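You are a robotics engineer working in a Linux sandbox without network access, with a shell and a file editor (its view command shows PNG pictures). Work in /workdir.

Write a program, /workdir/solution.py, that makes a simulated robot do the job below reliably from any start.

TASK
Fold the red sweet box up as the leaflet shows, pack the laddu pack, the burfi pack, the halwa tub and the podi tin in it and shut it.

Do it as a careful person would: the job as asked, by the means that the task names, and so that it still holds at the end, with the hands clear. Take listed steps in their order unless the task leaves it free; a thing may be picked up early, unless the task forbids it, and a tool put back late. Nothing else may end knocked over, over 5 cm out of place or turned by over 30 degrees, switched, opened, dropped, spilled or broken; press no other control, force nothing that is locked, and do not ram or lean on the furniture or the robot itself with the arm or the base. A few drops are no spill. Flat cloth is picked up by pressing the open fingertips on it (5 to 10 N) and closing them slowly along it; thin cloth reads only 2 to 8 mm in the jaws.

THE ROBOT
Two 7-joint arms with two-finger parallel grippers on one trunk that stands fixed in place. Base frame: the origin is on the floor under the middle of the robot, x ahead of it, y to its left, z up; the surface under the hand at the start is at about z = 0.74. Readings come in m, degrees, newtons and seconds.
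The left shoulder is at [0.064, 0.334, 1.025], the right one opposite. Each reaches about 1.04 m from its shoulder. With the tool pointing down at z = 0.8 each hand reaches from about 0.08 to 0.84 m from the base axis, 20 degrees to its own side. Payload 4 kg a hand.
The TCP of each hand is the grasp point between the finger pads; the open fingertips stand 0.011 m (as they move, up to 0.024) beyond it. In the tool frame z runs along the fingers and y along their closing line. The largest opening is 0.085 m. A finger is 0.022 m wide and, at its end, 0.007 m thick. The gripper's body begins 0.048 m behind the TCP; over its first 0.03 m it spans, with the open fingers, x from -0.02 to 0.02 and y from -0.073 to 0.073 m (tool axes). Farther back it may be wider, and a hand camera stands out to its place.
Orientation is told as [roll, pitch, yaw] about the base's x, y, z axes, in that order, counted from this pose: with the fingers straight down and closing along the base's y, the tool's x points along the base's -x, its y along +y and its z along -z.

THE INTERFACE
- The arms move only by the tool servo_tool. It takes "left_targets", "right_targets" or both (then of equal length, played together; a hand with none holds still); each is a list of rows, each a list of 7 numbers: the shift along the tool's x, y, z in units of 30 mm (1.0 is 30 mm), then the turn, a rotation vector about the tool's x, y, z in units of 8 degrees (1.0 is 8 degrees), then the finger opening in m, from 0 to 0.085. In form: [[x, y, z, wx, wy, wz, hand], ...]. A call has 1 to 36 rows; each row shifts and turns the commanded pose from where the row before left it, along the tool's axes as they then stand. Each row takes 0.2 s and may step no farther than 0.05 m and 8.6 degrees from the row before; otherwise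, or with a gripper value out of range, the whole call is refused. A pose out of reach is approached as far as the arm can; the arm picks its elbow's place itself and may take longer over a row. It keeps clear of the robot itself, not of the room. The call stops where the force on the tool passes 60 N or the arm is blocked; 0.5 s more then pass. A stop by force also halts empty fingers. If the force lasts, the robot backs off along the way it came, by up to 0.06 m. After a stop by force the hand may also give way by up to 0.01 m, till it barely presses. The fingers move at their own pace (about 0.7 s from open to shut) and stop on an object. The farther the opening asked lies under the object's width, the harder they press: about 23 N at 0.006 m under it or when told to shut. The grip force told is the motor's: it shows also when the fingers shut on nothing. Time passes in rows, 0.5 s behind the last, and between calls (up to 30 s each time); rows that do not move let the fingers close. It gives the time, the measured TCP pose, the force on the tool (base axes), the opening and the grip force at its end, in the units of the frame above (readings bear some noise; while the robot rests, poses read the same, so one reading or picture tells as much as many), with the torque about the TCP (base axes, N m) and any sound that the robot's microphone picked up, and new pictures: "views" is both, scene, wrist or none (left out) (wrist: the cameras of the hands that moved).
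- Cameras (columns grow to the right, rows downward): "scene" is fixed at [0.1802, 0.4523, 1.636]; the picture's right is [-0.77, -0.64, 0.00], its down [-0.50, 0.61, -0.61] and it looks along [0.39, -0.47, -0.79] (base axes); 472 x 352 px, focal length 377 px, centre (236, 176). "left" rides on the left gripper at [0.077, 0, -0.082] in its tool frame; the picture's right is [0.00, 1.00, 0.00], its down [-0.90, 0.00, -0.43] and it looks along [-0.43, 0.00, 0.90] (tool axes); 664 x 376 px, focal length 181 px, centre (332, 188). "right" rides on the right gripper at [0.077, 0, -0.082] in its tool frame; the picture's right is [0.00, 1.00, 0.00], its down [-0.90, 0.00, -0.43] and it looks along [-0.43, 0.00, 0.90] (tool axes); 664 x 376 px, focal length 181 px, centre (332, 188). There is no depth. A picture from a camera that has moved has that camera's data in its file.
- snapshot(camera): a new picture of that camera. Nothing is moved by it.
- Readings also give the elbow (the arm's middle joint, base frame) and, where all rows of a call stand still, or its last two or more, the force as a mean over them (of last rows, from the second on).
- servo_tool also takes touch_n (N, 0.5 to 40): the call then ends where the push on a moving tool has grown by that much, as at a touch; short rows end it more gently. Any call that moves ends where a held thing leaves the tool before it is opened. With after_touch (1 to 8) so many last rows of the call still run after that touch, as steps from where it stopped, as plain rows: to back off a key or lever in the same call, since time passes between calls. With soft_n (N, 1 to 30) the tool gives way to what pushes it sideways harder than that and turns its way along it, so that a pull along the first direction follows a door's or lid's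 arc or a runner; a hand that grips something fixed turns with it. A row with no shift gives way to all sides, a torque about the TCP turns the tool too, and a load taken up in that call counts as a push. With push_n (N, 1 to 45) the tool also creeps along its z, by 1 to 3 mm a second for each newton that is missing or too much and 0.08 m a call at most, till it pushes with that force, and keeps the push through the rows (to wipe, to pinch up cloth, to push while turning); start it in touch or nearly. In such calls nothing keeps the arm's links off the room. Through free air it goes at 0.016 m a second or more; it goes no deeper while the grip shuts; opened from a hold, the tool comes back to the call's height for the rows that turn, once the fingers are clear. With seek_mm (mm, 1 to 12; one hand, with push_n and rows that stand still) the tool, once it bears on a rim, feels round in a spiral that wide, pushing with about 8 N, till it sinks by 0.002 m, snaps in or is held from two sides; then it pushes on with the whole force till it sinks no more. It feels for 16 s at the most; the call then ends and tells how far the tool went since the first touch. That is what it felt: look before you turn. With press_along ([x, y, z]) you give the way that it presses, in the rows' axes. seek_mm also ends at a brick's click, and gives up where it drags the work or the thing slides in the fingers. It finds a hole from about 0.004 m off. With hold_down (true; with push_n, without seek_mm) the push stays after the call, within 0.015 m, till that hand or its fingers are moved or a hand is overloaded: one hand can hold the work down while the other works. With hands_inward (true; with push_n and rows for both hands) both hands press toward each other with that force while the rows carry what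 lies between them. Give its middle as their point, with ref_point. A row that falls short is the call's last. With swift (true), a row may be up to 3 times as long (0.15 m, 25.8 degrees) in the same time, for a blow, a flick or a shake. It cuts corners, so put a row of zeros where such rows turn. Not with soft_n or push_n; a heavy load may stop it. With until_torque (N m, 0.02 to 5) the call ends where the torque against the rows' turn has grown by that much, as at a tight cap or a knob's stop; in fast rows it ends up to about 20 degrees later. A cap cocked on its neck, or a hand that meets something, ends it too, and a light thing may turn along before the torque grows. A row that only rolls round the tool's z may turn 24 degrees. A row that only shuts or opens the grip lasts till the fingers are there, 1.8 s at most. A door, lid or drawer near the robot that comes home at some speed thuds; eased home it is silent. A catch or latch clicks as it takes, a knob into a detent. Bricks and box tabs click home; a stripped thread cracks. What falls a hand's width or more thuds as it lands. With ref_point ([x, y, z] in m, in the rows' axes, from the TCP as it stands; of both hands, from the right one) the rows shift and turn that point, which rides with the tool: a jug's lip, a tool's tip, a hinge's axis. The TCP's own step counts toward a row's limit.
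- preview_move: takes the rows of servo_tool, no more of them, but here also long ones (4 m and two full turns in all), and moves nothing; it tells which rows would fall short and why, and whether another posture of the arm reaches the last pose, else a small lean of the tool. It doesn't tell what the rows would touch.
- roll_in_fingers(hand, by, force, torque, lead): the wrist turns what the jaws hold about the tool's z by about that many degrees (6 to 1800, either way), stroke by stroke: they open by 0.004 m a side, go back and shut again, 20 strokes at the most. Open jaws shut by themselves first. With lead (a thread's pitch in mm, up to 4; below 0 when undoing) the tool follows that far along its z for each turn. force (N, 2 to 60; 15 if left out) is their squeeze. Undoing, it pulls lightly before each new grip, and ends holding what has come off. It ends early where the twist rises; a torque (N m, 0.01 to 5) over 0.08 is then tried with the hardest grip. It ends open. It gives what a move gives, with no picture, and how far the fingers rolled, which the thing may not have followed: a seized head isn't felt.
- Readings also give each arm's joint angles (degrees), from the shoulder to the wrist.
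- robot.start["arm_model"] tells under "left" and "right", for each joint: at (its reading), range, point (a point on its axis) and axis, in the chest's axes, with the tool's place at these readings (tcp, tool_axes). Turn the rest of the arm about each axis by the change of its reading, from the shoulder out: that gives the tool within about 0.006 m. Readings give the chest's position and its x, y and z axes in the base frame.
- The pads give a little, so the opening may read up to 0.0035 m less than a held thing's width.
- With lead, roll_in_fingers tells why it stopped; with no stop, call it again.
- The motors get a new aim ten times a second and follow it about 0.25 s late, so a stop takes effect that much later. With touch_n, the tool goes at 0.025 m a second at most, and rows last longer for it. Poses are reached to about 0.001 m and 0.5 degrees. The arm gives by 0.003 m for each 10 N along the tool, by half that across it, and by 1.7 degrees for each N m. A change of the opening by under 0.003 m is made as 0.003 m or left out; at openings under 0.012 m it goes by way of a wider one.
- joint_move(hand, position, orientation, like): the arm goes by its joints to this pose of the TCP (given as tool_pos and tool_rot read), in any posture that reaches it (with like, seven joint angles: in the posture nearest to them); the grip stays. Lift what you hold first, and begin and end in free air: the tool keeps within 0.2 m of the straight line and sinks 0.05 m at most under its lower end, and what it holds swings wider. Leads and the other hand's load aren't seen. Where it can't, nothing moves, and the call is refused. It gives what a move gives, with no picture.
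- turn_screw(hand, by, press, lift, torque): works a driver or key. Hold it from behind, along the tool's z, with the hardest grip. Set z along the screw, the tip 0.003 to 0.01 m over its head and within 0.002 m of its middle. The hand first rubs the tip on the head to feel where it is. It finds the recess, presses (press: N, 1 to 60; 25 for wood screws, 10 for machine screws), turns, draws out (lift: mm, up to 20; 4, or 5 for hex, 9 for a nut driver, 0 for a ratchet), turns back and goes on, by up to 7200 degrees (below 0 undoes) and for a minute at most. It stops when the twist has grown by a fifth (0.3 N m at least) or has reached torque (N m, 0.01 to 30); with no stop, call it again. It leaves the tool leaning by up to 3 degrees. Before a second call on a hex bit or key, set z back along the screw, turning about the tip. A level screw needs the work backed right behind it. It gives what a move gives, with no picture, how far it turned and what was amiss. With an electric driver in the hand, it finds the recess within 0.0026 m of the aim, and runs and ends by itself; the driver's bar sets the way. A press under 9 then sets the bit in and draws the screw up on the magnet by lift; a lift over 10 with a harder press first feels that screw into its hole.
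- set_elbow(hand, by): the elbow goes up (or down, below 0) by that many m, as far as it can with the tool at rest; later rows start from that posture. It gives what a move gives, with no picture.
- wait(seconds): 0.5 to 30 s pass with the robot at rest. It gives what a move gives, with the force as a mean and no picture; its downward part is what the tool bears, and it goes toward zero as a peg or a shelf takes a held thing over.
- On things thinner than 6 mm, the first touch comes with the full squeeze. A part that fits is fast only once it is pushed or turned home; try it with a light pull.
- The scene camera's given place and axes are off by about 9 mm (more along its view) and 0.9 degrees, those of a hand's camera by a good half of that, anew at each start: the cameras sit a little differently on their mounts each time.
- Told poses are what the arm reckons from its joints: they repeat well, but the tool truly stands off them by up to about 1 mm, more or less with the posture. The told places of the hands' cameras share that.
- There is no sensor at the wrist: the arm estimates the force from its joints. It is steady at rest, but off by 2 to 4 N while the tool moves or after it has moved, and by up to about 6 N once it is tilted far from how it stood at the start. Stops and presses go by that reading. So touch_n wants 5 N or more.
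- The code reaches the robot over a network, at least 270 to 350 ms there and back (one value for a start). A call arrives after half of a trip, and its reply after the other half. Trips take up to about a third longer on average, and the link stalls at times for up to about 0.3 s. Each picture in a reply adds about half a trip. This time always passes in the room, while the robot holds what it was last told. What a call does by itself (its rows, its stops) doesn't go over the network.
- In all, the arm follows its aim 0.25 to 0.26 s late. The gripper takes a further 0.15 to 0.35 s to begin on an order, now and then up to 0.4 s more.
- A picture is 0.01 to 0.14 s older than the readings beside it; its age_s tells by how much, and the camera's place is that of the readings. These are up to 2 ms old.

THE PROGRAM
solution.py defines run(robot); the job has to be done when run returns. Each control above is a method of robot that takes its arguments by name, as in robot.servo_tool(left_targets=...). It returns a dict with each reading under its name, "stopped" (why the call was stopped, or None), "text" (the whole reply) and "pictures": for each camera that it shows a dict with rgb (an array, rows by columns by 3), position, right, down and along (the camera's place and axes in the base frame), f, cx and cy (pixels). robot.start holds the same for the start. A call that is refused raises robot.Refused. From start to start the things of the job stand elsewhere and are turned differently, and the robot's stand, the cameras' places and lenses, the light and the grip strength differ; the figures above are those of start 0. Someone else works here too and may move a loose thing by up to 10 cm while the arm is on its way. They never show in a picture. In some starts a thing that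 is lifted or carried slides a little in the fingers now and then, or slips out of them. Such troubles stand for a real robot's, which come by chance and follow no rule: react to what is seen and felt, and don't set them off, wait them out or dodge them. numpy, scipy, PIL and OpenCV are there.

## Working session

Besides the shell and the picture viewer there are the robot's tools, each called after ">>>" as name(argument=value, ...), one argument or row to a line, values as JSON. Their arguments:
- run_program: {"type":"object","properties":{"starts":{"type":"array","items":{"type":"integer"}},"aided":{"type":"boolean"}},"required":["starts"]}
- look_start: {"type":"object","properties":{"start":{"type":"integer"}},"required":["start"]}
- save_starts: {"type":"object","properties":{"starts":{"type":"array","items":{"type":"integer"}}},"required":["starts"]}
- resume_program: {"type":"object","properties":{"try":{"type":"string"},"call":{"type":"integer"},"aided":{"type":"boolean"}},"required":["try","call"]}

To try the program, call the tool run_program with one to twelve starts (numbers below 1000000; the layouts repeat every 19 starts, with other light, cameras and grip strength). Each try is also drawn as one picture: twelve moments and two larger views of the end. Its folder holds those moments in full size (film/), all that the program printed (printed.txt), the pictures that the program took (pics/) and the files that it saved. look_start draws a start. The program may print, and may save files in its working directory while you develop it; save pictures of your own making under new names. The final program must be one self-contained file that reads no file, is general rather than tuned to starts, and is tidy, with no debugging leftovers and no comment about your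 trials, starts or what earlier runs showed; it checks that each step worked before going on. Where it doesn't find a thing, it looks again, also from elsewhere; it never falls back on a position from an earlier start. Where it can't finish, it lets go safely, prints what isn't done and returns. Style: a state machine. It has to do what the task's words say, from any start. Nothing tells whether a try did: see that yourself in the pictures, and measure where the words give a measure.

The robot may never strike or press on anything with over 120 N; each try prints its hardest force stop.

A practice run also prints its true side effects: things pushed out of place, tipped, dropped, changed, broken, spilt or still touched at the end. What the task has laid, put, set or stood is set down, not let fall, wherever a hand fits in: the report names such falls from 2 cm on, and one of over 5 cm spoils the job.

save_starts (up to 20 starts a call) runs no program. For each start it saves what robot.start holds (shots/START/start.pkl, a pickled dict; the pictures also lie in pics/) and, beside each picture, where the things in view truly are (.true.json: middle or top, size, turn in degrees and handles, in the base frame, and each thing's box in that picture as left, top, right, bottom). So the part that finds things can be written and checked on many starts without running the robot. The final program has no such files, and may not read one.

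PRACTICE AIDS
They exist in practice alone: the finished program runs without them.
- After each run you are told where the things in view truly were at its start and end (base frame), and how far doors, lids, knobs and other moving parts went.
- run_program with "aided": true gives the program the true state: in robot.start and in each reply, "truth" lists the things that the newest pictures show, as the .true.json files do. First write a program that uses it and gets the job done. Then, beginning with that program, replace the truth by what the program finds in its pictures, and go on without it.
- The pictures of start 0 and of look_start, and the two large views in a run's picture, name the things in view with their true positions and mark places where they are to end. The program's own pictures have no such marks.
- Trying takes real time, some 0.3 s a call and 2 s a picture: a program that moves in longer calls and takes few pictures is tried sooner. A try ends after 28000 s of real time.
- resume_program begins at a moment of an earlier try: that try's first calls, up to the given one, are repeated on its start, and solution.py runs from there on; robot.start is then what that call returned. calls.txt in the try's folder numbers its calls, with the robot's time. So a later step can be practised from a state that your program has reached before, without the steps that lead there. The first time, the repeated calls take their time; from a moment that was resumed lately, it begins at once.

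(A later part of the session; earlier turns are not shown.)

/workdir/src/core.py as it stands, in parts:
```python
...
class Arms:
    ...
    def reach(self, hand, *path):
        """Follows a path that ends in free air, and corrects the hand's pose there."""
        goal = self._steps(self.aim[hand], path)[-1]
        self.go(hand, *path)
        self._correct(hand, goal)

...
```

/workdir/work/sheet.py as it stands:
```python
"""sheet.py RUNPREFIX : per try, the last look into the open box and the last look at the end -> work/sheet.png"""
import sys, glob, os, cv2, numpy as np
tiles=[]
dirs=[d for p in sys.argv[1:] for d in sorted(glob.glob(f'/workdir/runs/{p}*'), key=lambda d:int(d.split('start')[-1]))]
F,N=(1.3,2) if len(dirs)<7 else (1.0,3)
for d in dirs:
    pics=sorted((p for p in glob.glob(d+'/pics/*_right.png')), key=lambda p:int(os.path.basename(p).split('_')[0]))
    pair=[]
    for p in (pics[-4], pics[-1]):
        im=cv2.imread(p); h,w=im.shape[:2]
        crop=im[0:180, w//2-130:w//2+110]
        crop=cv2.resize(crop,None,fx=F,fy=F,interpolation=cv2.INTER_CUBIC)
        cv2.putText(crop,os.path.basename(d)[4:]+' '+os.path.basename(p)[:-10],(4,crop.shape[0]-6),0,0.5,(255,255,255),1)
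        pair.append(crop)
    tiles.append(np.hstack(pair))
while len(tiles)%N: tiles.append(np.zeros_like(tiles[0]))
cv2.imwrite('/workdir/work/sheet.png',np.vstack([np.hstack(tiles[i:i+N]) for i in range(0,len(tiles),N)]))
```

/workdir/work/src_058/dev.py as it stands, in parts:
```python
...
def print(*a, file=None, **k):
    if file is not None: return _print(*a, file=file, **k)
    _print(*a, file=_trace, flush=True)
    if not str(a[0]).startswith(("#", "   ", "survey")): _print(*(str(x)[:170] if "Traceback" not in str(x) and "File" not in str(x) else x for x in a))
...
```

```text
truly, parts that move: red sweet box back wall turns from 90 (shut) to 0 (open) degrees: -0 at the start, -0 to 140.6 on the way, 90.8 at the end; red sweet box lid turns from 90 (shut) to 0 (open) degrees: -0 at the start, -48.6 to 91.5 on the way, 91.5 at the end; red sweet box left back ear turns from 90 (shut) to 0 (open) degrees: 0 at the start, -12.4 to 149.4 on the way, 89.5 at the end; red sweet box left lid wing turns from 90 (shut) to 0 (open) degrees: 0 at the start, -1.1 to 150.8 on the way, 88.9 at the end; red sweet box left outer wall turns from 90 (shut) to 0 (open) degrees: -0 at the start, -0 to 90.5 on the way, 89.5 at the end; red sweet box tuck flap turns from 90 (shut) to 0 (open) degrees: -0 at the start, -19.4 to 119.7 on the way, 88 at the end; red sweet box right lid wing turns from 90 (shut) to 0 (open) degrees: 0 at the start, 0 to 151.8 on the way, 89.2 at the end; red sweet box left wall top turns from 90 (shut) to 0 (open) degrees: 0 at the start, 0 to 94.2 on the way, 92.5 at the end
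Setback in 'roll the right wall over and latch it': the wall did not come up.
The box is folded, packed and shut.

start 115: the program ran to its end; ended at 1465 s after 555 calls; force stops 0; side effects: none; picture: runs/060_start115/film.png
truly, at the start (base frame, m): red sweet box middle [0.418, 0.241, 0.741], turned -160.0 degrees; laddu pack middle [0.491, -0.247, 0.758], turned 113.0 degrees; red sweet box inside top [0.419, 0.237, 0.743], turned -160.0 degrees; burfi pack middle [0.542, -0.135, 0.758], turned 113.0 degrees; halwa tub middle [0.458, -0.167, 0.758], turned 113.0 degrees; podi tin middle [0.575, -0.215, 0.758], turned 113.0 degrees; red sweet box left back ear middle [0.561, 0.203, 0.741], turned to 0.0 degrees (shut 90.0, open 0.0); red sweet box left outer wall middle [0.536, 0.285, 0.741], turned to -0.0 degrees (shut 90.0, open 0.0); red sweet box back wall middle [0.448, 0.16, 0.741], turned to -0.0 degrees (shut 90.0, open 0.0); red sweet box left wall top middle [0.565, 0.295, 0.741], turned to 0.0 degrees (shut 90.0, open 0.0); red sweet box left inner wall middle [0.594, 0.306, 0.741], turned to 0.0 degrees (shut 90.0, open 0.0); red sweet box left lid wing middle [0.578, 0.116, 0.741], turned to 0.0 degrees (shut 90.0, open 0.0); red sweet box left front ear middle [0.502, 0.363, 0.741], turned to -0.0 degrees (shut 90.0, open 0.0); red sweet box front wall middle [0.388, 0.322, 0.741], turned to 0.0 degrees (shut 90.0, open 0.0); red sweet box lid middle [0.477, 0.08, 0.741], turned to -0.0 degrees (shut 90.0, open 0.0); draining board middle [0.517, -0.191, 0.744], turned 113.0 degrees
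truly, at the end (base frame, m): red sweet box inside top [0.442, 0.089, 0.743], turned -90.0 degrees; red sweet box lid middle [0.438, 0.089, 0.794], turned to 91.5 degrees (shut 90.0, open 0.0); red sweet box right wall top middle [0.438, -0.006, 0.797], turned to 89.6 degrees (shut 90.0, open 0.0); red sweet box left wall top middle [0.437, 0.184, 0.796], turned to 93.5 degrees (shut 90.0, open 0.0); red sweet box right lid wing middle [0.438, 0.002, 0.774], turned to 89.2 degrees (shut 90.0, open 0.0); red sweet box right inner wall middle [0.438, -0.003, 0.77], turned to 89.6 degrees (shut 90.0, open 0.0); red sweet box back wall middle [0.496, 0.089, 0.769], turned to 90.8 degrees (shut 90.0, open 0.0); red sweet box right outer wall middle [0.438, -0.01, 0.769], turned to 89.5 degrees (shut 90.0, open 0.0); red sweet box left lid wing middle [0.437, 0.176, 0.774], turned to 89.0 degrees (shut 90.0, open 0.0); red sweet box left outer wall middle [0.437, 0.187, 0.769], turned to 89.5 degrees (shut 90.0, open 0.0); red sweet box left inner wall middle [0.437, 0.18, 0.769], turned to 85.7 degrees (shut 90.0, open 0.0); red sweet box front wall middle [0.378, 0.089, 0.769], turned to 89.4 degrees (shut 90.0, open 0.0); red sweet box tuck flap middle [0.381, 0.089, 0.768], turned to 88.0 degrees (shut 90.0, open 0.0); draining board middle [0.517, -0.191, 0.744], turned 113.0 degrees; sweet box leaflet middle [0.801, 0.223, 0.873], turned -86.0 degrees
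truly, parts that move: red sweet box left back ear turns from 90 (shut) to 0 (open) degrees: 0 at the start, -13.3 to 149.5 on the way, 89.5 at the end; red sweet box left outer wall turns from 90 (shut) to 0 (open) degrees: -0 at the start, -0 to 90.4 on the way, 89.5 at the end; red sweet box back wall turns from 90 (shut) to 0 (open) degrees: -0 at the start, -0 to 141 on the way, 90.8 at the end; red sweet box left wall top turns from 90 (shut) to 0 (open) degrees: 0 at the start, 0 to 98.2 on the way, 93.5 at the end; red sweet box left inner wall turns from 90 (shut) to 0 (open) degrees: 0 at the start, 0 to 108.6 on the way, 85.7 at the end; red sweet box left lid wing turns from 90 (shut) to 0 (open) degrees: 0 at the start, -1.5 to 151.4 on the way, 89 at the end; red sweet box left front ear turns from 90 (shut) to 0 (open) degrees: -0 at the start, -7.3 to 148.4 on the way, 89.5 at the end; red sweet box front wall turns from 90 (shut) to 0 (open) degrees: 0 at the start, 0 to 138.2 on the way, 89.4 at the end
The box is folded, packed and shut.

start 116: the program ran to its end; ended at 1379 s after 550 calls; force stops 0; side effects: none; picture: runs/060_start116/film.png
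truly, at the start (base frame, m): red sweet box middle [0.377, 0.075, 0.741], turned -94.0 degrees; laddu pack middle [0.416, -0.222, 0.758], turned -52.0 degrees; red sweet box inside top [0.381, 0.075, 0.743], turned -94.0 degrees; burfi pack middle [0.397, -0.343, 0.758], turned -52.0 degrees; halwa tub middle [0.47, -0.29, 0.758], turned -52.0 degrees; podi tin middle [0.343, -0.275, 0.758], turned -52.0 degrees; sweet box leaflet middle [0.753, 0.022, 0.873], turned -95.0 degrees; red sweet box lid middle [0.548, 0.065, 0.741], turned to -0.0 degrees (shut 90.0, open 0.0); red sweet box back wall middle [0.463, 0.07, 0.741], turned to -0.0 degrees (shut 90.0, open 0.0); red sweet box tuck flap middle [0.629, 0.06, 0.741], turned to -0.0 degrees (shut 90.0, open 0.0); red sweet box right lid wing middle [0.543, -0.042, 0.741], turned to 0.0 degrees (shut 90.0, open 0.0); red sweet box left lid wing middle [0.556, 0.171, 0.741], turned to 0.0 degrees (shut 90.0, open 0.0); draining board middle [0.407, -0.283, 0.744], turned -52.0 degrees; red sweet box right back ear middle [0.454, -0.051, 0.741], turned to 0.0 degrees (shut 90.0, open 0.0); red sweet box left back ear middle [0.469, 0.191, 0.741], turned to 0.0 degrees (shut 90.0, open 0.0); red sweet box right outer wall middle [0.369, -0.05, 0.741], turned to -0.0 degrees (shut 90.0, open 0.0)
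truly, at the end (base frame, m): red sweet box inside top [0.442, 0.089, 0.743], turned -91.0 degrees; red sweet box lid middle [0.439, 0.089, 0.794], turned to 91.5 degrees (shut 90.0, open 0.0); red sweet box right wall top middle [0.437, -0.006, 0.797], turned to 89.6 degrees (shut 90.0, open 0.0); red sweet box left wall top middle [0.439, 0.184, 0.796], turned to 92.5 degrees (shut 90.0, open 0.0); red sweet box right lid wing middle [0.437, 0.002, 0.774], turned to 88.9 degrees (shut 90.0, open 0.0); red sweet box right inner wall middle [0.437, -0.002, 0.77], turned to 89.7 degrees (shut 90.0, open 0.0); red sweet box back wall middle [0.497, 0.089, 0.769], turned to 90.8 degrees (shut 90.0, open 0.0); red sweet box right outer wall middle [0.437, -0.009, 0.769], turned to 89.5 degrees (shut 90.0, open 0.0); red sweet box left lid wing middle [0.439, 0.176, 0.774], turned to 89.4 degrees (shut 90.0, open 0.0); red sweet box left outer wall middle [0.439, 0.188, 0.769], turned to 89.5 degrees (shut 90.0, open 0.0); red sweet box left inner wall middle [0.439, 0.181, 0.769], turned to 86.8 degrees (shut 90.0, open 0.0); red sweet box front wall middle [0.379, 0.09, 0.769], turned to 89.3 degrees (shut 90.0, open 0.0); red sweet box tuck flap middle [0.382, 0.09, 0.768], turned to 88.0 degrees (shut 90.0, open 0.0); sweet box leaflet middle [0.753, 0.022, 0.873], turned -95.0 degrees; draining board middle [0.407, -0.283, 0.744], turned -52.0 degrees
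truly, parts that move: red sweet box lid turns from 90 (shut) to 0 (open) degrees: -0 at the start, -48.5 to 91.5 on the way, 91.5 at the end; red sweet box back wall turns from 90 (shut) to 0 (open) degrees: -0 at the start, -0 to 141 on the way, 90.8 at the end; red sweet box tuck flap turns from 90 (shut) to 0 (open) degrees: -0 at the start, -19.1 to 120.6 on the way, 88 at the end; red sweet box right lid wing turns from 90 (shut) to 0 (open) degrees: 0 at the start, 0 to 150.9 on the way, 88.9 at the end; red sweet box left lid wing turns from 90 (shut) to 0 (open) degrees: 0 at the start, -1.2 to 152 on the way, 89.4 at the end; red sweet box right back ear turns from 90 (shut) to 0 (open) degrees: 0 at the start, -0.9 to 147.2 on the way, 89.5 at the end; red sweet box left back ear turns from 90 (shut) to 0 (open) degrees: 0 at the start, -13.3 to 147.2 on the way, 89.5 at the end; red sweet box right outer wall turns from 90 (shut) to 0 (open) degrees: -0 at the start, -0 to 91.1 on the way, 89.5 at the end
The box is folded, packed and shut.

start 117: the program ran to its end; ended at 1462 s after 567 calls; force stops 0; side effects: none; picture: runs/060_start117/film.png
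truly, at the start (base frame, m): red sweet box middle [0.393, 0.126, 0.741], turned -54.0 degrees; laddu pack middle [0.379, -0.251, 0.758], turned 134.0 degrees; red sweet box inside top [0.396, 0.129, 0.743], turned -54.0 degrees; burfi pack middle [0.385, -0.128, 0.758], turned 134.0 degrees; halwa tub middle [0.319, -0.189, 0.758], turned 134.0 degrees; podi tin middle [0.446, -0.191, 0.758], turned 134.0 degrees; red sweet box right back ear middle [0.533, 0.08, 0.741], turned to 0.0 degrees (shut 90.0, open 0.0); red sweet box right lid wing middle [0.596, 0.143, 0.741], turned to 0.0 degrees (shut 90.0, open 0.0); red sweet box back wall middle [0.463, 0.178, 0.741], turned to -0.0 degrees (shut 90.0, open 0.0); red sweet box lid middle [0.531, 0.228, 0.741], turned to -0.0 degrees (shut 90.0, open 0.0); red sweet box right outer wall middle [0.468, 0.025, 0.741], turned to -0.0 degrees (shut 90.0, open 0.0); red sweet box right wall top middle [0.486, 0.0, 0.741], turned to 0.0 degrees (shut 90.0, open 0.0); draining board middle [0.382, -0.19, 0.744], turned 134.0 degrees; red sweet box right inner wall middle [0.504, -0.024, 0.741], turned to 0.0 degrees (shut 90.0, open 0.0); red sweet box tuck flap middle [0.597, 0.276, 0.741], turned to -0.0 degrees (shut 90.0, open 0.0); sweet box leaflet middle [0.801, 0.146, 0.873], turned -103.0 degrees
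truly, at the end (base frame, m): red sweet box inside top [0.443, 0.092, 0.743], turned -91.0 degrees; red sweet box lid middle [0.44, 0.092, 0.794], turned to 91.5 degrees (shut 90.0, open 0.0); red sweet box right wall top middle [0.438, -0.003, 0.797], turned to 89.8 degrees (shut 90.0, open 0.0); red sweet box left wall top middle [0.44, 0.188, 0.796], turned to 92.7 degrees (shut 90.0, open 0.0); red sweet box right lid wing middle [0.438, 0.005, 0.774], turned to 89.3 degrees (shut 90.0, open 0.0); red sweet box right inner wall middle [0.438, 0.001, 0.77], turned to 89.4 degrees (shut 90.0, open 0.0); red sweet box back wall middle [0.497, 0.092, 0.769], turned to 90.8 degrees (shut 90.0, open 0.0); red sweet box right outer wall middle [0.438, -0.006, 0.769], turned to 89.5 degrees (shut 90.0, open 0.0); red sweet box left lid wing middle [0.44, 0.18, 0.774], turned to 89.4 degrees (shut 90.0, open 0.0); red sweet box left outer wall middle [0.44, 0.191, 0.769], turned to 89.5 degrees (shut 90.0, open 0.0); red sweet box front wall middle [0.38, 0.093, 0.769], turned to 89.4 degrees (shut 90.0, open 0.0); red sweet box left inner wall middle [0.44, 0.184, 0.769], turned to 86.5 degrees (shut 90.0, open 0.0); red sweet box tuck flap middle [0.383, 0.093, 0.768], turned to 88.0 degrees (shut 90.0, open 0.0); draining board middle [0.382, -0.19, 0.744], turned 134.0 degrees; sweet box leaflet middle [0.801, 0.146, 0.873], turned -103.0 degrees
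truly, parts that move: red sweet box right back ear turns from 90 (shut) to 0 (open) degrees: 0 at the start, -0.9 to 149.2 on the way, 89.5 at the end; red sweet box right lid wing turns from 90 (shut) to 0 (open) degrees: 0 at the start, 0 to 151.2 on the way, 89.3 at the end; red sweet box back wall turns from 90 (shut) to 0 (open) degrees: -0 at the start, -0 to 140.8 on the way, 90.8 at the end; red sweet box lid turns from 90 (shut) to 0 (open) degrees: -0 at the start, -48.4 to 91.5 on the way, 91.5 at the end; red sweet box right outer wall turns from 90 (shut) to 0 (open) degrees: -0 at the start, -0 to 90.8 on the way, 89.5 at the end; red sweet box right wall top turns from 90 (shut) to 0 (open) degrees: 0 at the start, 0 to 94.2 on the way, 89.8 at the end; red sweet box right inner wall turns from 90 (shut) to 0 (open) degrees: 0 at the start, 0 to 123.1 on the way, 89.4 at the end; red sweet box tuck flap turns from 90 (shut) to 0 (open) degrees: -0 at the start, -18.9 to 119.4 on the way, 88 at the end
The box is folded, packed and shut.

start 118: the program ran to its end; ended at 1381 s after 529 calls; force stops 0; side effects: none; picture: runs/060_start118/film.png
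truly, at the start (base frame, m): red sweet box middle [0.417, 0.227, 0.741], turned -71.0 degrees; laddu pack middle [0.396, -0.13, 0.758], turned 14.0 degrees; red sweet box inside top [0.421, 0.228, 0.743], turned -71.0 degrees; burfi pack middle [0.499, -0.197, 0.758], turned 14.0 degrees; halwa tub middle [0.48, -0.109, 0.758], turned 14.0 degrees; podi tin middle [0.415, -0.218, 0.758], turned 14.0 degrees; draining board middle [0.448, -0.164, 0.744], turned 14.0 degrees; red sweet box back wall middle [0.499, 0.255, 0.741], turned to -0.0 degrees (shut 90.0, open 0.0); red sweet box right back ear middle [0.536, 0.14, 0.741], turned to 0.0 degrees (shut 90.0, open 0.0); red sweet box lid middle [0.579, 0.282, 0.741], turned to -0.0 degrees (shut 90.0, open 0.0); red sweet box right outer wall middle [0.457, 0.108, 0.741], turned to -0.0 degrees (shut 90.0, open 0.0); red sweet box right lid wing middle [0.615, 0.181, 0.741], turned to 0.0 degrees (shut 90.0, open 0.0); red sweet box right wall top middle [0.467, 0.079, 0.741], turned to 0.0 degrees (shut 90.0, open 0.0); red sweet box right inner wall middle [0.477, 0.05, 0.741], turned to 0.0 degrees (shut 90.0, open 0.0); red sweet box left back ear middle [0.458, 0.369, 0.741], turned to 0.0 degrees (shut 90.0, open 0.0); red sweet box front wall middle [0.335, 0.199, 0.741], turned to 0.0 degrees (shut 90.0, open 0.0)
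truly, at the end (base frame, m): red sweet box inside top [0.442, 0.09, 0.743], turned -90.0 degrees; red sweet box lid middle [0.439, 0.09, 0.794], turned to 91.5 degrees (shut 90.0, open 0.0); red sweet box right wall top middle [0.438, -0.006, 0.797], turned to 89.5 degrees (shut 90.0, open 0.0); red sweet box left wall top middle [0.438, 0.185, 0.796], turned to 92.5 degrees (shut 90.0, open 0.0); red sweet box right lid wing middle [0.438, 0.002, 0.774], turned to 88.9 degrees (shut 90.0, open 0.0); red sweet box right inner wall middle [0.438, -0.002, 0.77], turned to 89.8 degrees (shut 90.0, open 0.0); red sweet box back wall middle [0.497, 0.09, 0.769], turned to 90.8 degrees (shut 90.0, open 0.0); red sweet box right outer wall middle [0.438, -0.009, 0.769], turned to 89.5 degrees (shut 90.0, open 0.0); red sweet box left lid wing middle [0.438, 0.177, 0.774], turned to 88.9 degrees (shut 90.0, open 0.0); red sweet box left outer wall middle [0.438, 0.188, 0.769], turned to 89.5 degrees (shut 90.0, open 0.0); red sweet box left inner wall middle [0.438, 0.181, 0.769], turned to 86.7 degrees (shut 90.0, open 0.0); red sweet box front wall middle [0.379, 0.09, 0.769], turned to 89.4 degrees (shut 90.0, open 0.0); red sweet box tuck flap middle [0.382, 0.09, 0.768], turned to 88.0 degrees (shut 90.0, open 0.0); draining board middle [0.448, -0.164, 0.744], turned 14.0 degrees; sweet box leaflet middle [0.846, 0.147, 0.873], turned -82.0 degrees
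truly, parts that move: red sweet box back wall turns from 90 (shut) to 0 (open) degrees: -0 at the start, -0 to 139.5 on the way, 90.8 at the end; red sweet box right back ear turns from 90 (shut) to 0 (open) degrees: 0 at the start, -10.2 to 147.4 on the way, 89.5 at the end; red sweet box lid turns from 90 (shut) to 0 (open) degrees: -0 at the start, -47.4 to 91.5 on the way, 91.5 at the end; red sweet box right outer wall turns from 90 (shut) to 0 (open) degrees: -0 at the start, -0 to 90.6 on the way, 89.5 at the end; red sweet box right lid wing turns from 90 (shut) to 0 (open) degrees: 0 at the start, 0 to 151 on the way, 88.9 at the end; red sweet box right wall top turns from 90 (shut) to 0 (open) degrees: 0 at the start, 0 to 94.1 on the way, 89.5 at the end; red sweet box right inner wall turns from 90 (shut) to 0 (open) degrees: 0 at the start, 0 to 122.5 on the way, 89.8 at the end; red sweet box left back ear turns from 90 (shut) to 0 (open) degrees: 0 at the start, -10.2 to 149.1 on the way, 89.5 at the end
The box is folded, packed and shut.

start 119: the program ran to its end; ended at 1609 s after 592 calls; force stops 0; side effects: none; picture: runs/060_start119/film.png
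truly, at the start (base frame, m): red sweet box middle [0.505, 0.222, 0.741], turned -113.0 degrees; laddu pack middle [0.573, -0.06, 0.758], turned -12.0 degrees; red sweet box inside top [0.509, 0.221, 0.743], turned -113.0 degrees; burfi pack middle [0.637, -0.165, 0.758], turned -12.0 degrees; halwa tub middle [0.659, -0.078, 0.758], turned -12.0 degrees; podi tin middle [0.552, -0.147, 0.758], turned -12.0 degrees; draining board middle [0.605, -0.112, 0.744], turned -12.0 degrees; red sweet box right front ear middle [0.379, 0.145, 0.741], turned to -0.0 degrees (shut 90.0, open 0.0); red sweet box right outer wall middle [0.455, 0.107, 0.741], turned to -0.0 degrees (shut 90.0, open 0.0); red sweet box right wall top middle [0.443, 0.078, 0.741], turned to 0.0 degrees (shut 90.0, open 0.0); red sweet box front wall middle [0.426, 0.256, 0.741], turned to 0.0 degrees (shut 90.0, open 0.0); red sweet box right inner wall middle [0.431, 0.05, 0.741], turned to 0.0 degrees (shut 90.0, open 0.0); red sweet box right back ear middle [0.536, 0.078, 0.741], turned to 0.0 degrees (shut 90.0, open 0.0); red sweet box back wall middle [0.585, 0.188, 0.741], turned to -0.0 degrees (shut 90.0, open 0.0); red sweet box right lid wing middle [0.622, 0.056, 0.741], turned to 0.0 degrees (shut 90.0, open 0.0); red sweet box left front ear middle [0.474, 0.367, 0.741], turned to -0.0 degrees (shut 90.0, open 0.0)
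truly, at the end (base frame, m): red sweet box inside top [0.44, 0.119, 0.743], turned -90.0 degrees; red sweet box lid middle [0.437, 0.119, 0.794], turned to 91.5 degrees (shut 90.0, open 0.0); red sweet box right wall top middle [0.436, 0.024, 0.797], turned to 87.6 degrees (shut 90.0, open 0.0); red sweet box left wall top middle [0.437, 0.214, 0.796], turned to 93.3 degrees (shut 90.0, open 0.0); red sweet box right lid wing middle [0.436, 0.031, 0.774], turned to 88.9 degrees (shut 90.0, open 0.0); red sweet box right inner wall middle [0.436, 0.027, 0.77], turned to 91.6 degrees (shut 90.0, open 0.0); red sweet box back wall middle [0.495, 0.119, 0.769], turned to 90.8 degrees (shut 90.0, open 0.0); red sweet box right outer wall middle [0.436, 0.02, 0.769], turned to 89.5 degrees (shut 90.0, open 0.0); red sweet box left lid wing middle [0.437, 0.206, 0.774], turned to 89.0 degrees (shut 90.0, open 0.0); red sweet box left outer wall middle [0.437, 0.217, 0.769], turned to 89.5 degrees (shut 90.0, open 0.0); red sweet box left inner wall middle [0.437, 0.21, 0.769], turned to 85.9 degrees (shut 90.0, open 0.0); red sweet box front wall middle [0.377, 0.119, 0.769], turned to 89.3 degrees (shut 90.0, open 0.0); red sweet box tuck flap middle [0.38, 0.119, 0.768], turned to 88.0 degrees (shut 90.0, open 0.0); draining board middle [0.605, -0.112, 0.744], turned -12.0 degrees
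truly, parts that move: red sweet box right front ear turns from 90 (shut) to 0 (open) degrees: -0 at the start, -6.7 to 146.8 on the way, 89.5 at the end; red sweet box right outer wall turns from 90 (shut) to 0 (open) degrees: -0 at the start, -0 to 91.4 on the way, 89.5 at the end; red sweet box right wall top turns from 90 (shut) to 0 (open) degrees: 0 at the start, 0 to 94.1 on the way, 87.6 at the end; red sweet box front wall turns from 90 (shut) to 0 (open) degrees: 0 at the start, 0 to 137.9 on the way, 89.3 at the end; red sweet box right inner wall turns from 90 (shut) to 0 (open) degrees: 0 at the start, 0 to 122.7 on the way, 91.6 at the end; red sweet box right back ear turns from 90 (shut) to 0 (open) degrees: 0 at the start, -0.9 to 147.9 on the way, 89.5 at the end; red sweet box back wall turns from 90 (shut) to 0 (open) degrees: -0 at the start, -0 to 140.3 on the way, 90.8 at the end; red sweet box right lid wing turns from 90 (shut) to 0 (open) degrees: 0 at the start, 0 to 151.7 on the way, 88.9 at the end
The box is folded, packed and shut.

start 120: the program ran to its end; ended at 1611 s after 610 calls; force stops 0; side effects: none; picture: runs/060_start120/film.png
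truly, at the start (base frame, m): red sweet box middle [0.517, 0.152, 0.741], turned 23.0 degrees; laddu pack middle [0.582, -0.297, 0.758], turned 135.0 degrees; red sweet box inside top [0.515, 0.156, 0.743], turned 23.0 degrees; burfi pack middle [0.586, -0.173, 0.758], turned 135.0 degrees; halwa tub middle [0.52, -0.235, 0.758], turned 135.0 degrees; podi tin middle [0.648, -0.235, 0.758], turned 135.0 degrees; red sweet box front wall middle [0.551, 0.073, 0.741], turned to 0.0 degrees (shut 90.0, open 0.0); draining board middle [0.584, -0.235, 0.744], turned 135.0 degrees; red sweet box back wall middle [0.483, 0.232, 0.741], turned to -0.0 degrees (shut 90.0, open 0.0); red sweet box right outer wall middle [0.633, 0.202, 0.741], turned to -0.0 degrees (shut 90.0, open 0.0); red sweet box left outer wall middle [0.401, 0.102, 0.741], turned to -0.0 degrees (shut 90.0, open 0.0); red sweet box right front ear middle [0.662, 0.122, 0.741], turned to -0.0 degrees (shut 90.0, open 0.0); red sweet box left front ear middle [0.44, 0.026, 0.741], turned to -0.0 degrees (shut 90.0, open 0.0); red sweet box right wall top middle [0.661, 0.214, 0.741], turned to 0.0 degrees (shut 90.0, open 0.0); red sweet box right back ear middle [0.594, 0.278, 0.741], turned to 0.0 degrees (shut 90.0, open 0.0); red sweet box left wall top middle [0.373, 0.09, 0.741], turned to 0.0 degrees (shut 90.0, open 0.0)
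truly, at the end (base frame, m): red sweet box inside top [0.445, 0.09, 0.743], turned -90.0 degrees; red sweet box lid middle [0.442, 0.09, 0.794], turned to 91.5 degrees (shut 90.0, open 0.0); red sweet box right wall top middle [0.441, -0.005, 0.797], turned to 89.0 degrees (shut 90.0, open 0.0); red sweet box left wall top middle [0.442, 0.186, 0.796], turned to 92.3 degrees (shut 90.0, open 0.0); red sweet box right lid wing middle [0.441, 0.003, 0.774], turned to 88.9 degrees (shut 90.0, open 0.0); red sweet box right inner wall middle [0.441, -0.001, 0.77], turned to 90.2 degrees (shut 90.0, open 0.0); red sweet box back wall middle [0.5, 0.09, 0.769], turned to 90.8 degrees (shut 90.0, open 0.0); red sweet box right outer wall middle [0.441, -0.008, 0.769], turned to 89.5 degrees (shut 90.0, open 0.0); red sweet box left lid wing middle [0.442, 0.178, 0.774], turned to 88.9 degrees (shut 90.0, open 0.0); red sweet box left outer wall middle [0.442, 0.189, 0.769], turned to 89.5 degrees (shut 90.0, open 0.0); red sweet box left inner wall middle [0.442, 0.182, 0.769], turned to 87.0 degrees (shut 90.0, open 0.0); red sweet box front wall middle [0.382, 0.091, 0.769], turned to 89.4 degrees (shut 90.0, open 0.0); red sweet box tuck flap middle [0.385, 0.091, 0.768], turned to 88.0 degrees (shut 90.0, open 0.0); draining board middle [0.584, -0.235, 0.744], turned 135.0 degrees; sweet box leaflet middle [0.85, 0.13, 0.873], turned -90.0 degrees
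truly, parts that move: red sweet box front wall turns from 90 (shut) to 0 (open) degrees: 0 at the start, 0 to 137.7 on the way, 89.4 at the end; red sweet box back wall turns from 90 (shut) to 0 (open) degrees: -0 at the start, -0 to 141.6 on the way, 90.8 at the end; red sweet box right outer wall turns from 90 (shut) to 0 (open) degrees: -0 at the start, -0 to 92 on the way, 89.5 at the end; red sweet box left outer wall turns from 90 (shut) to 0 (open) degrees: -0 at the start, -0 to 90.5 on the way, 89.5 at the end; red sweet box right front ear turns from 90 (shut) to 0 (open) degrees: -0 at the start, -6.3 to 146.5 on the way, 89.5 at the end; red sweet box left front ear turns from 90 (shut) to 0 (open) degrees: -0 at the start, -6.3 to 150 on the way, 89.5 at the end; red sweet box right wall top turns from 90 (shut) to 0 (open) degrees: 0 at the start, 0 to 94.1 on the way, 89 at the end; red sweet box right back ear turns from 90 (shut) to 0 (open) degrees: 0 at the start, -14.4 to 149.3 on the way, 89.5 at the end
The box is folded, packed and shut.

start 121: the program ran to its end; ended at 2104 s after 849 calls; force stops 0; side effects: sweet halwa was dropped, not set down; halwa tub was let fall 7 cm into its place; picture: runs/060_start121/film.png
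truly, at the start (base frame, m): red sweet box middle [0.464, 0.239, 0.741], turned -41.0 degrees; laddu pack middle [0.477, -0.157, 0.758], turned 40.0 degrees; red sweet box inside top [0.467, 0.242, 0.743], turned -41.0 degrees; burfi pack middle [0.6, -0.172, 0.758], turned 40.0 degrees; halwa tub middle [0.544, -0.101, 0.758], turned 40.0 degrees; podi tin middle [0.533, -0.228, 0.758], turned 40.0 degrees; red sweet box back wall middle [0.521, 0.305, 0.741], turned to -0.0 degrees (shut 90.0, open 0.0); red sweet box right back ear middle [0.611, 0.226, 0.741], turned to 0.0 degrees (shut 90.0, open 0.0); red sweet box right outer wall middle [0.56, 0.158, 0.741], turned to -0.0 degrees (shut 90.0, open 0.0); red sweet box lid middle [0.576, 0.37, 0.741], turned to -0.0 degrees (shut 90.0, open 0.0); red sweet box right lid wing middle [0.658, 0.301, 0.741], turned to 0.0 degrees (shut 90.0, open 0.0); red sweet box right wall top middle [0.583, 0.138, 0.741], turned to 0.0 degrees (shut 90.0, open 0.0); red sweet box front wall middle [0.408, 0.174, 0.741], turned to 0.0 degrees (shut 90.0, open 0.0); red sweet box left back ear middle [0.428, 0.383, 0.741], turned to 0.0 degrees (shut 90.0, open 0.0); red sweet box left outer wall middle [0.368, 0.321, 0.741], turned to -0.0 degrees (shut 90.0, open 0.0); red sweet box right inner wall middle [0.607, 0.118, 0.741], turned to 0.0 degrees (shut 90.0, open 0.0)
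truly, at the end (base frame, m): red sweet box middle [0.436, 0.09, 0.741], turned -89.0 degrees; laddu pack middle [0.398, 0.119, 0.753], turned 91.0 degrees; red sweet box inside top [0.44, 0.09, 0.743], turned -89.0 degrees; burfi pack middle [0.399, 0.044, 0.753], turned 91.0 degrees; halwa tub middle [0.52, 0.134, 0.75], turned 55.0 degrees; podi tin middle [0.442, 0.061, 0.753], turned 76.0 degrees; red sweet box tuck flap middle [0.481, 0.091, 0.922], turned to 65.6 degrees (shut 90.0, open 0.0); red sweet box right lid wing middle [0.48, 0.003, 0.857], turned to 88.5 degrees (shut 90.0, open 0.0); red sweet box lid middle [0.499, 0.091, 0.854], turned to -3.1 degrees (shut 90.0, open 0.0); red sweet box left lid wing middle [0.478, 0.178, 0.857], turned to 88.4 degrees (shut 90.0, open 0.0); red sweet box right wall top middle [0.437, -0.005, 0.797], turned to 82.9 degrees (shut 90.0, open 0.0); red sweet box left wall top middle [0.434, 0.186, 0.796], turned to 91.7 degrees (shut 90.0, open 0.0); red sweet box right inner wall middle [0.437, -0.001, 0.77], turned to 96.3 degrees (shut 90.0, open 0.0); red sweet box back wall middle [0.495, 0.091, 0.769], turned to 89.5 degrees (shut 90.0, open 0.0); red sweet box right outer wall middle [0.437, -0.008, 0.769], turned to 89.5 degrees (shut 90.0, open 0.0); red sweet box left outer wall middle [0.434, 0.189, 0.769], turned to 89.5 degrees (shut 90.0, open 0.0)
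truly, parts that move: red sweet box back wall turns from 90 (shut) to 0 (open) degrees: -0 at the start, -0 to 139.6 on the way, 89.5 at the end; red sweet box right back ear turns from 90 (shut) to 0 (open) degrees: 0 at the start, -0.9 to 149 on the way, 89.5 at the end; red sweet box right outer wall turns from 90 (shut) to 0 (open) degrees: -0 at the start, -0 to 91.8 on the way, 89.5 at the end; red sweet box lid turns from 90 (shut) to 0 (open) degrees: -0 at the start, -46.3 to 79.6 on the way, -3.1 at the end; red sweet box right lid wing turns from 90 (shut) to 0 (open) degrees: 0 at the start, 0 to 151.7 on the way, 88.5 at the end; red sweet box right wall top turns from 90 (shut) to 0 (open) degrees: 0 at the start, 0 to 94.1 on the way, 82.9 at the end; red sweet box front wall turns from 90 (shut) to 0 (open) degrees: 0 at the start, 0 to 138.8 on the way, 90.1 at the end; red sweet box left back ear turns from 90 (shut) to 0 (open) degrees: 0 at the start, -10.2 to 148.7 on the way, 89.5 at the end
Setback in 'pack the burfi pack': the right hand was stopped: stopped in row 17 (right hand): the held thing left the tool; the commanded pose is now the measured one.
Setback in 'pack the burfi pack': the right hand was stopped: stopped in row 11 (right hand): the held thing left the tool; the commanded pose is now the measured one.
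Setback in 'pack the halwa tub': the right hand cannot reach.
Setback in 'pack the halwa tub': the right hand cannot reach.
Setback in 'pack the halwa tub': the right hand cannot reach.
Setback in 'pack the halwa tub': the halwa tub is not to be seen.
Setback in 'pack the halwa tub': the halwa tub is not to be seen.
Giving up: could not pack the halwa tub. Not done: pack the halwa tub, shut the lid.
```

```bash
cd /workdir
cd runs/060_start121; ls pics/*.png | xargs -n1 basename | sort -n | tail -100 | tr '\n' ' '; echo; awk '$1>560 && $1<720 {printf "%s:%s:%s ", $1,$2,substr($4,1,2)}' calls.txt
```

```text
554_left.png 555_right.png 557_right.png 559_right.png 564_right.png 573_right.png 576_left.png 577_right.png 581_right.png 596_right.png 599_left.png 600_right.png 604_left.png 605_right.png 608_left.png 609_right.png 612_left.png 613_right.png 616_right.png 620_left.png 621_right.png 625_left.png 626_right.png 637_right.png 640_left.png 641_right.png 643_right.png 645_right.png 647_right.png 649_right.png 654_right.png 670_right.png 673_left.png 674_right.png 677_right.png 680_left.png 681_right.png 685_left.png 686_right.png 695_right.png 698_left.png 699_right.png 703_right.png 717_right.png 720_left.png 721_right.png 723_right.png 725_right.png 729_right.png 743_right.png 746_left.png 747_right.png 749_right.png 751_right.png 754_right.png 756_right.png 764_right.png 771_right.png 784_right.png 787_left.png 788_right.png 791_right.png 794_left.png 795_right.png 799_left.png 800_right.png 810_right.png 814_left.png 815_right.png 817_right.png 819_right.png 821_right.png 823_right.png 827_right.png 836_right.png 850_right.png 853_left.png 854_right.png 858_right.png 861_left.png 862_right.png 866_left.png 867_right.png 877_right.png 880_left.png 881_right.png 883_right.png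 885_right.png 887_right.png 889_right.png 892_right.png 895_left.png 896_right.png 898_right.png 900_right.png 902_right.png 905_right.png 907_right.png 910_left.png 911_right.png 
561:1498.1:sn 562:1501.3:se 563:1502.5:se 564:1504.3:jo 565:1504.6:sn 566:1505.0:sn 567:1509.8:jo 568:1511.5:se 569:1513.1:se 570:1513.4:sn 571:1513.8:sn 572:1516.8:se 573:1518.6:se 574:1523.5:se 575:1525.8:se 576:1528.1:se 577:1529.3:se 578:1531.3:jo 579:1535.5:jo 580:1536.6:se 581:1536.9:sn 582:1540.1:se 583:1542.1:jo 584:1542.3:sn 585:1542.8:sn 586:1545.8:jo 587:1546.0:sn 588:1554.9:jo 589:1555.2:sn 590:1563.2:jo 591:1563.5:sn 592:1572.0:jo 593:1572.3:sn 594:1576.6:jo 595:1578.3:se 596:1580.0:se 597:1581.2:se 598:1581.5:sn 599:1582.8:se 600:1584.0:se 601:1587.0:se 602:1588.8:se 603:1593.8:se 604:1594.8:se 605:1596.6:se 606:1599.3:se 607:1600.7:se 608:1602.4:se 609:1603.7:se 610:1604.9:se 611:1609.8:jo 612:1611.5:se 613:1611.8:sn 614:1614.9:se 615:1616.9:jo 616:1617.2:sn 617:1617.7:sn 618:1620.0:se 619:1625.0:jo 620:1625.3:sn 621:1628.4:se 622:1630.2:jo 623:1630.5:sn 624:1631.0:sn 625:1633.6:jo 626:1634.8:se 627:1636.4:se 628:1636.7:sn 629:1637.1:sn 630:1640.0:se 631:1641.8:se 632:1644.4:se 633:1646.8:se 634:1649.2:se 635:1650.4:se 636:1655.0:jo 637:1656.2:se 638:1656.5:sn 639:1659.6:se 640:1661.6:jo 641:1661.9:sn 642:1662.3:sn 643:1665.1:jo 644:1666.8:se 645:1668.4:se 646:1668.7:sn 647:1669.9:se 648:1672.5:se 649:1674.3:se 650:1682.3:se 651:1683.9:se 652:1686.1:se 653:1688.1:se 654:1690.4:se 655:1693.2:se 656:1694.4:se 657:1698.1:jo 658:1700.5:se 659:1700.8:sn 660:1703.9:se 661:1706.0:jo 662:1706.2:sn 663:1706.7:sn 664:1709.7:jo 665:1710.0:sn 666:1718.8:jo 667:1719.1:sn 668:1724.6:jo 669:1725.8:se 670:1727.4:se 671:1727.7:sn 672:1728.9:se 673:1731.7:se 674:1734.0:se 675:1740.8:se 676:1742.6:se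 677:1743.9:se 678:1745.2:se 679:1746.8:se 680:1748.8:se 681:1751.5:se 682:1752.8:se 683:1757.6:jo 684:1759.3:se 685:1759.5:sn 686:1762.7:se 687:1764.7:jo 688:1765.0:sn 689:1765.4:sn 690:1768.5:jo 691:1768.8:sn 692:1777.6:jo 693:1777.9:sn 694:1785.9:jo 695:1786.2:sn 696:1794.7:jo 697:1795.0:sn 698:1797.8:se 699:1799.0:se 700:1800.2:se 701:1801.4:se 702:1803.2:se 703:1804.4:se 704:1804.7:sn 705:1807.9:se 706:1809.8:se 707:1811.5:se 708:1813.2:se 709:1815.0:se 710:1815.3:sn 711:1816.5:se 712:1819.5:se 713:1821.2:se 714:1826.0:se 715:1827.0:se 716:1828.8:se 717:1832.3:se 718:1833.3:se 719:1834.7:se 
```

View /workdir/runs/060_start121/film.png

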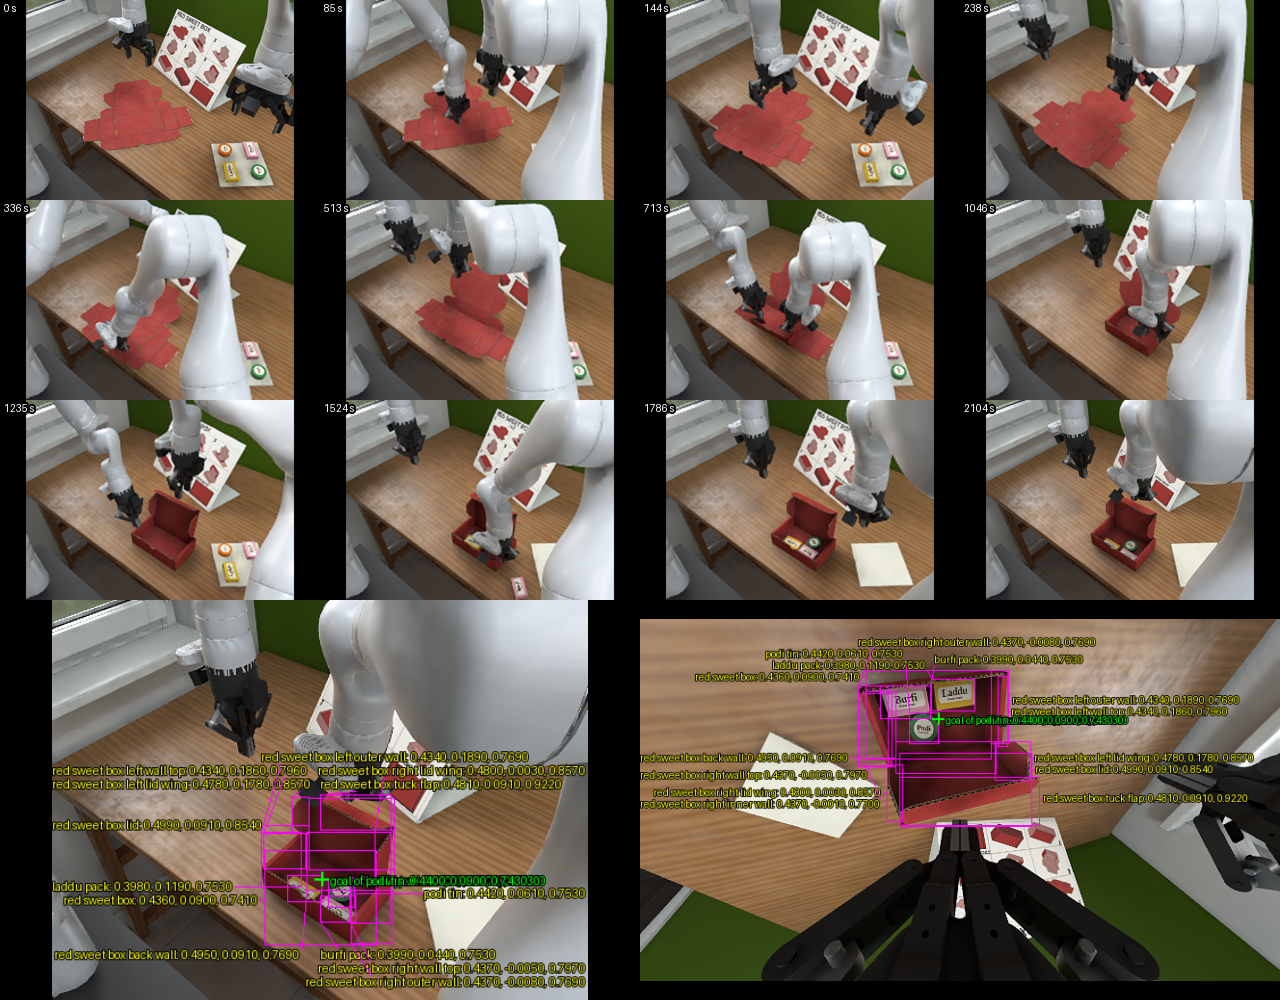

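```bash
cd /workdir/runs/060_start121; cat > /workdir/work/strip.py <<'EOF'
import sys,glob,os,cv2,numpy as np
d,lo,hi=sys.argv[1],int(sys.argv[2]),int(sys.argv[3]); f=float(sys.argv[4]) if len(sys.argv)>4 else .42; N=int(1400/(664*f))
num=lambda p:int(os.path.basename(p).split('_')[0])
p=[x for x in sorted(glob.glob(f'/workdir/runs/{d}/pics/*_right.png'),key=num) if lo<=num(x)<=hi]
ims=[cv2.putText(cv2.resize(cv2.imread(x)[:260],None,fx=f,fy=f,interpolation=cv2.INTER_AREA),str(num(x)),(3,14),0,.5,(0,255,255),1) for x in p]
while len(ims)%N: ims.append(np.zeros_like(ims[0]))
cv2.imwrite('/workdir/work/s.png',np.vstack([np.hstack(ims[i:i+N]) for i in range(0,len(ims),N)]))
EOF
python3 /workdir/work/strip.py 060_start121 505 760
```

```text
(no output)
```

View /workdir/work/s.png

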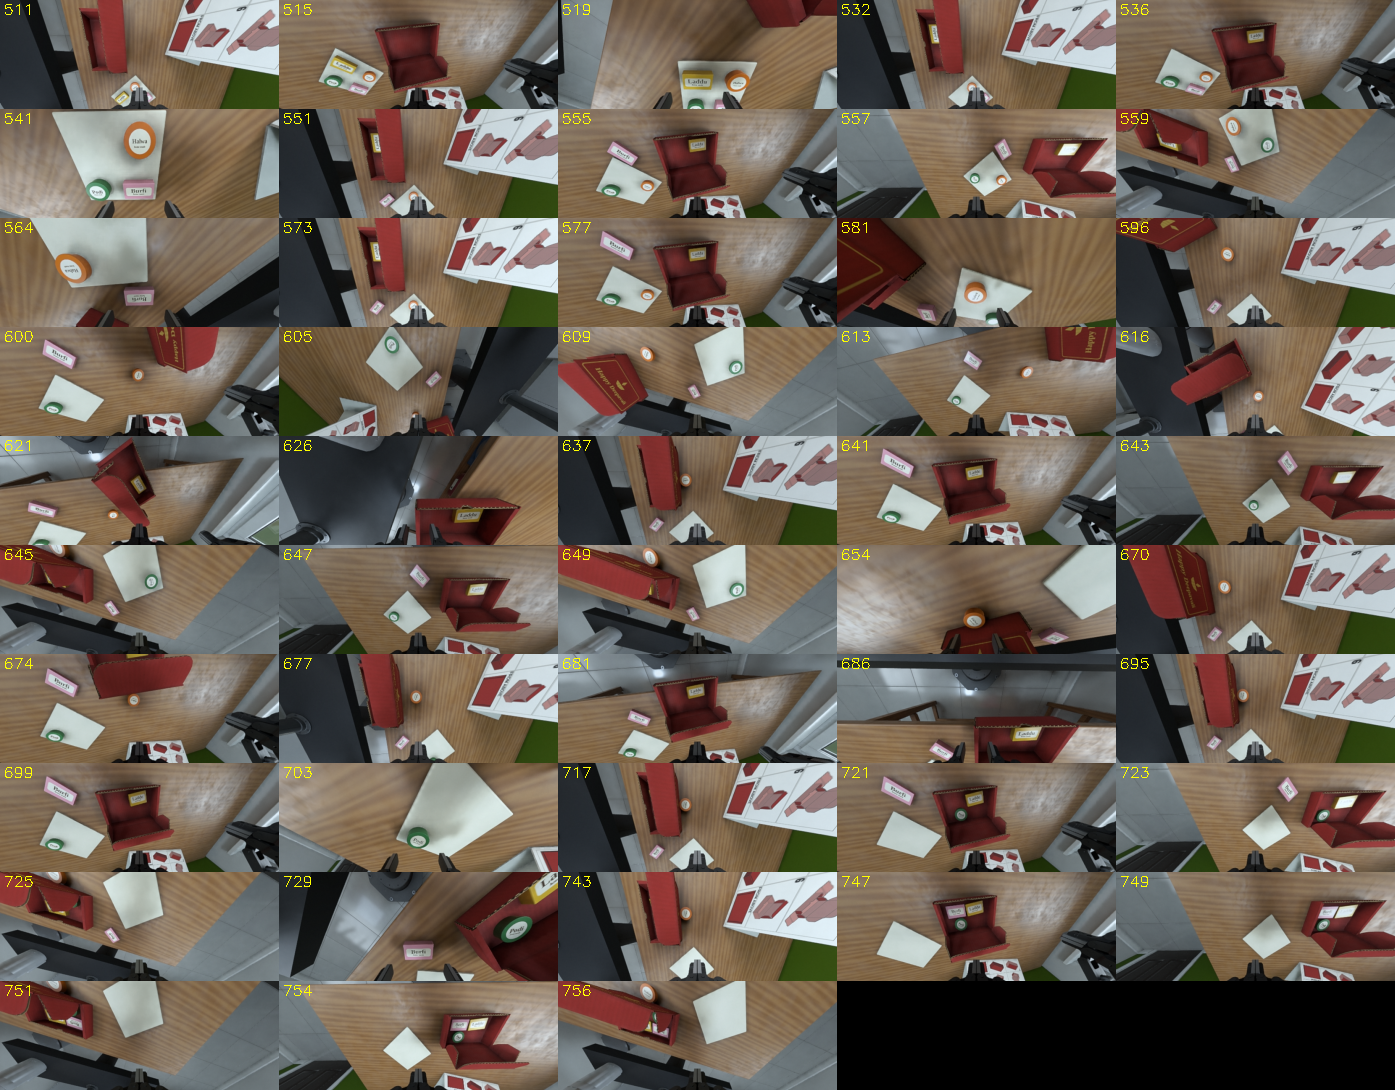

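```bash
cd /workdir/runs; python3 - <<'EOF'
import json,glob,os,numpy as np
np.set_printoptions(precision=0,suppress=True)
def pose(p):
    j=json.load(open(p)); r,d,a=(np.array(j[k]) for k in('right','down','along'))
    z=-0.43*d+0.90*a; x=-0.90*d-0.43*a; tcp=np.array(j['position'])-0.077*x+0.082*z
    return tcp*1000,(np.degrees(np.arctan2(r[1],r[0]))-90)%360, np.array(j['position'])*1000
for n in (519,541,564,581,654,703): print(n,*pose(f'060_start121/pics/{n}_right.json'))
num=lambda p:int(os.path.basename(p).split('_')[0])
for d in sorted(glob.glob('059*')+glob.glob('060*')):
    ps=sorted(glob.glob(d+'/pics/*_right.json'),key=num)[-16:]
    print(d[4:],[(tuple(int(v) for v in t[:2]),int(y)) for t,y,c in map(pose,ps) if t[2]<850 and t[1]<-30])
EOF
awk '$1>=526 && $1<=545' 060_start121/calls.txt | tr '\n' ';'
```

```text
519 [ 476. -155.  820.] 311.7406074432489 [419. -91. 893.]
541 [ 599. -169.  819.] 309.8070382961652 [ 545. -104.  892.]
564 [ 415. -116.  819.] 125.7594667984319 [ 464. -185.  892.]
581 [548. -96. 824.] 239.73490190415802 [599. -10. 874.]
654 [529.  85. 826.] 159.8690754133549 [622.  50. 877.]
703 [ 528. -225.  823.] 339.9938850921434 [ 434. -190.  874.]
start100 [((639, -163), 260), ((657, -70), 299), ((548, -145), 340)]
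start101 [((580, -299), 222), ((584, -175), 225), ((512, -235), 340), ((641, -234), 320)]
start102 [((475, -155), 310), ((598, -170), 307), ((549, -97), 219), ((527, -225), 340)]
start103 [((416, -339), 159), ((527, -289), 157), ((438, -254), 320), ((491, -368), 320)]
start104 [((349, -216), 137), ((472, -213), 318), ((399, -149), 340), ((409, -275), 299)]
start105 [((472, -173), 317), ((350, -172), 314), ((408, -233), 299), ((404, -108), 339)]
start106 [((412, -182), 188), ((482, -82), 191), ((386, -94), 340), ((492, -166), 340)]
start107 [((315, -153), 186), ((396, -62), 3), ((299, -62), 340), ((397, -146), 340)]
start108 [((567, -188), 301), ((684, -219), 310), ((640, -140), 340), ((614, -203), 300), ((613, -266), 319)]
start109 [((350, -60), 16), ((288, -164), 191), ((370, -140), 320), ((256, -77), 320)]
start110 [((305, -333), 137), ((424, -333), 318), ((361, -267), 279), ((367, -394), 259)]
start111 [((429, -180), 339), ((542, -242), 340), ((424, -50), 99)]
start112 [((382, -114), 311), ((505, -127), 312), ((445, -57), 359), ((454, -57), 0), ((435, -182), 339)]
start113 [((377, -76), 223), ((369, -198), 223), ((432, -136), 340), ((306, -132), 300)]
start114 [((428, -362), 257), ((357, -256), 257), ((343, -346), 239), ((440, -272), 319)]
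start115 [((493, -247), 203), ((544, -133), 201), ((519, -154), 202), ((453, -162), 340), ((570, -212), 339)]
start116 [((416, -218), 216), ((398, -345), 38), ((466, -288), 320), ((345, -271), 260)]
start117 [((381, -248), 222), ((387, -126), 225), ((319, -181), 279), ((440, -186), 339)]
start118 [((398, -131), 103), ((501, -192), 280), ((476, -110), 0), ((413, -214), 319)]
start119 [((637, -162), 259), ((624, -136), 257), ((657, -73), 300), ((546, -144), 339)]
start120 [((582, -298), 224), ((585, -174), 224), ((513, -234), 339), ((643, -234), 320)]
start121 []
526 1387.1 s servo_tool;527 1387.4 s snapshot;528 1388.6 s servo_tool;529 1392.0 s servo_tool;530 1393.8 s servo_tool;531 1401.8 s servo_tool;532 1406.0 s servo_tool;533 1407.2 s servo_tool;534 1408.5 s servo_tool;535 1410.0 s servo_tool;536 1411.9 s servo_tool;537 1413.9 s servo_tool;538 1416.1 s servo_tool;539 1417.2 s servo_tool;540 1420.4 s joint_move;541 1422.1 s servo_tool;542 1422.4 s snapshot;543 1425.5 s servo_tool;544 1427.5 s joint_move;545 1427.8 s snapshot;
```

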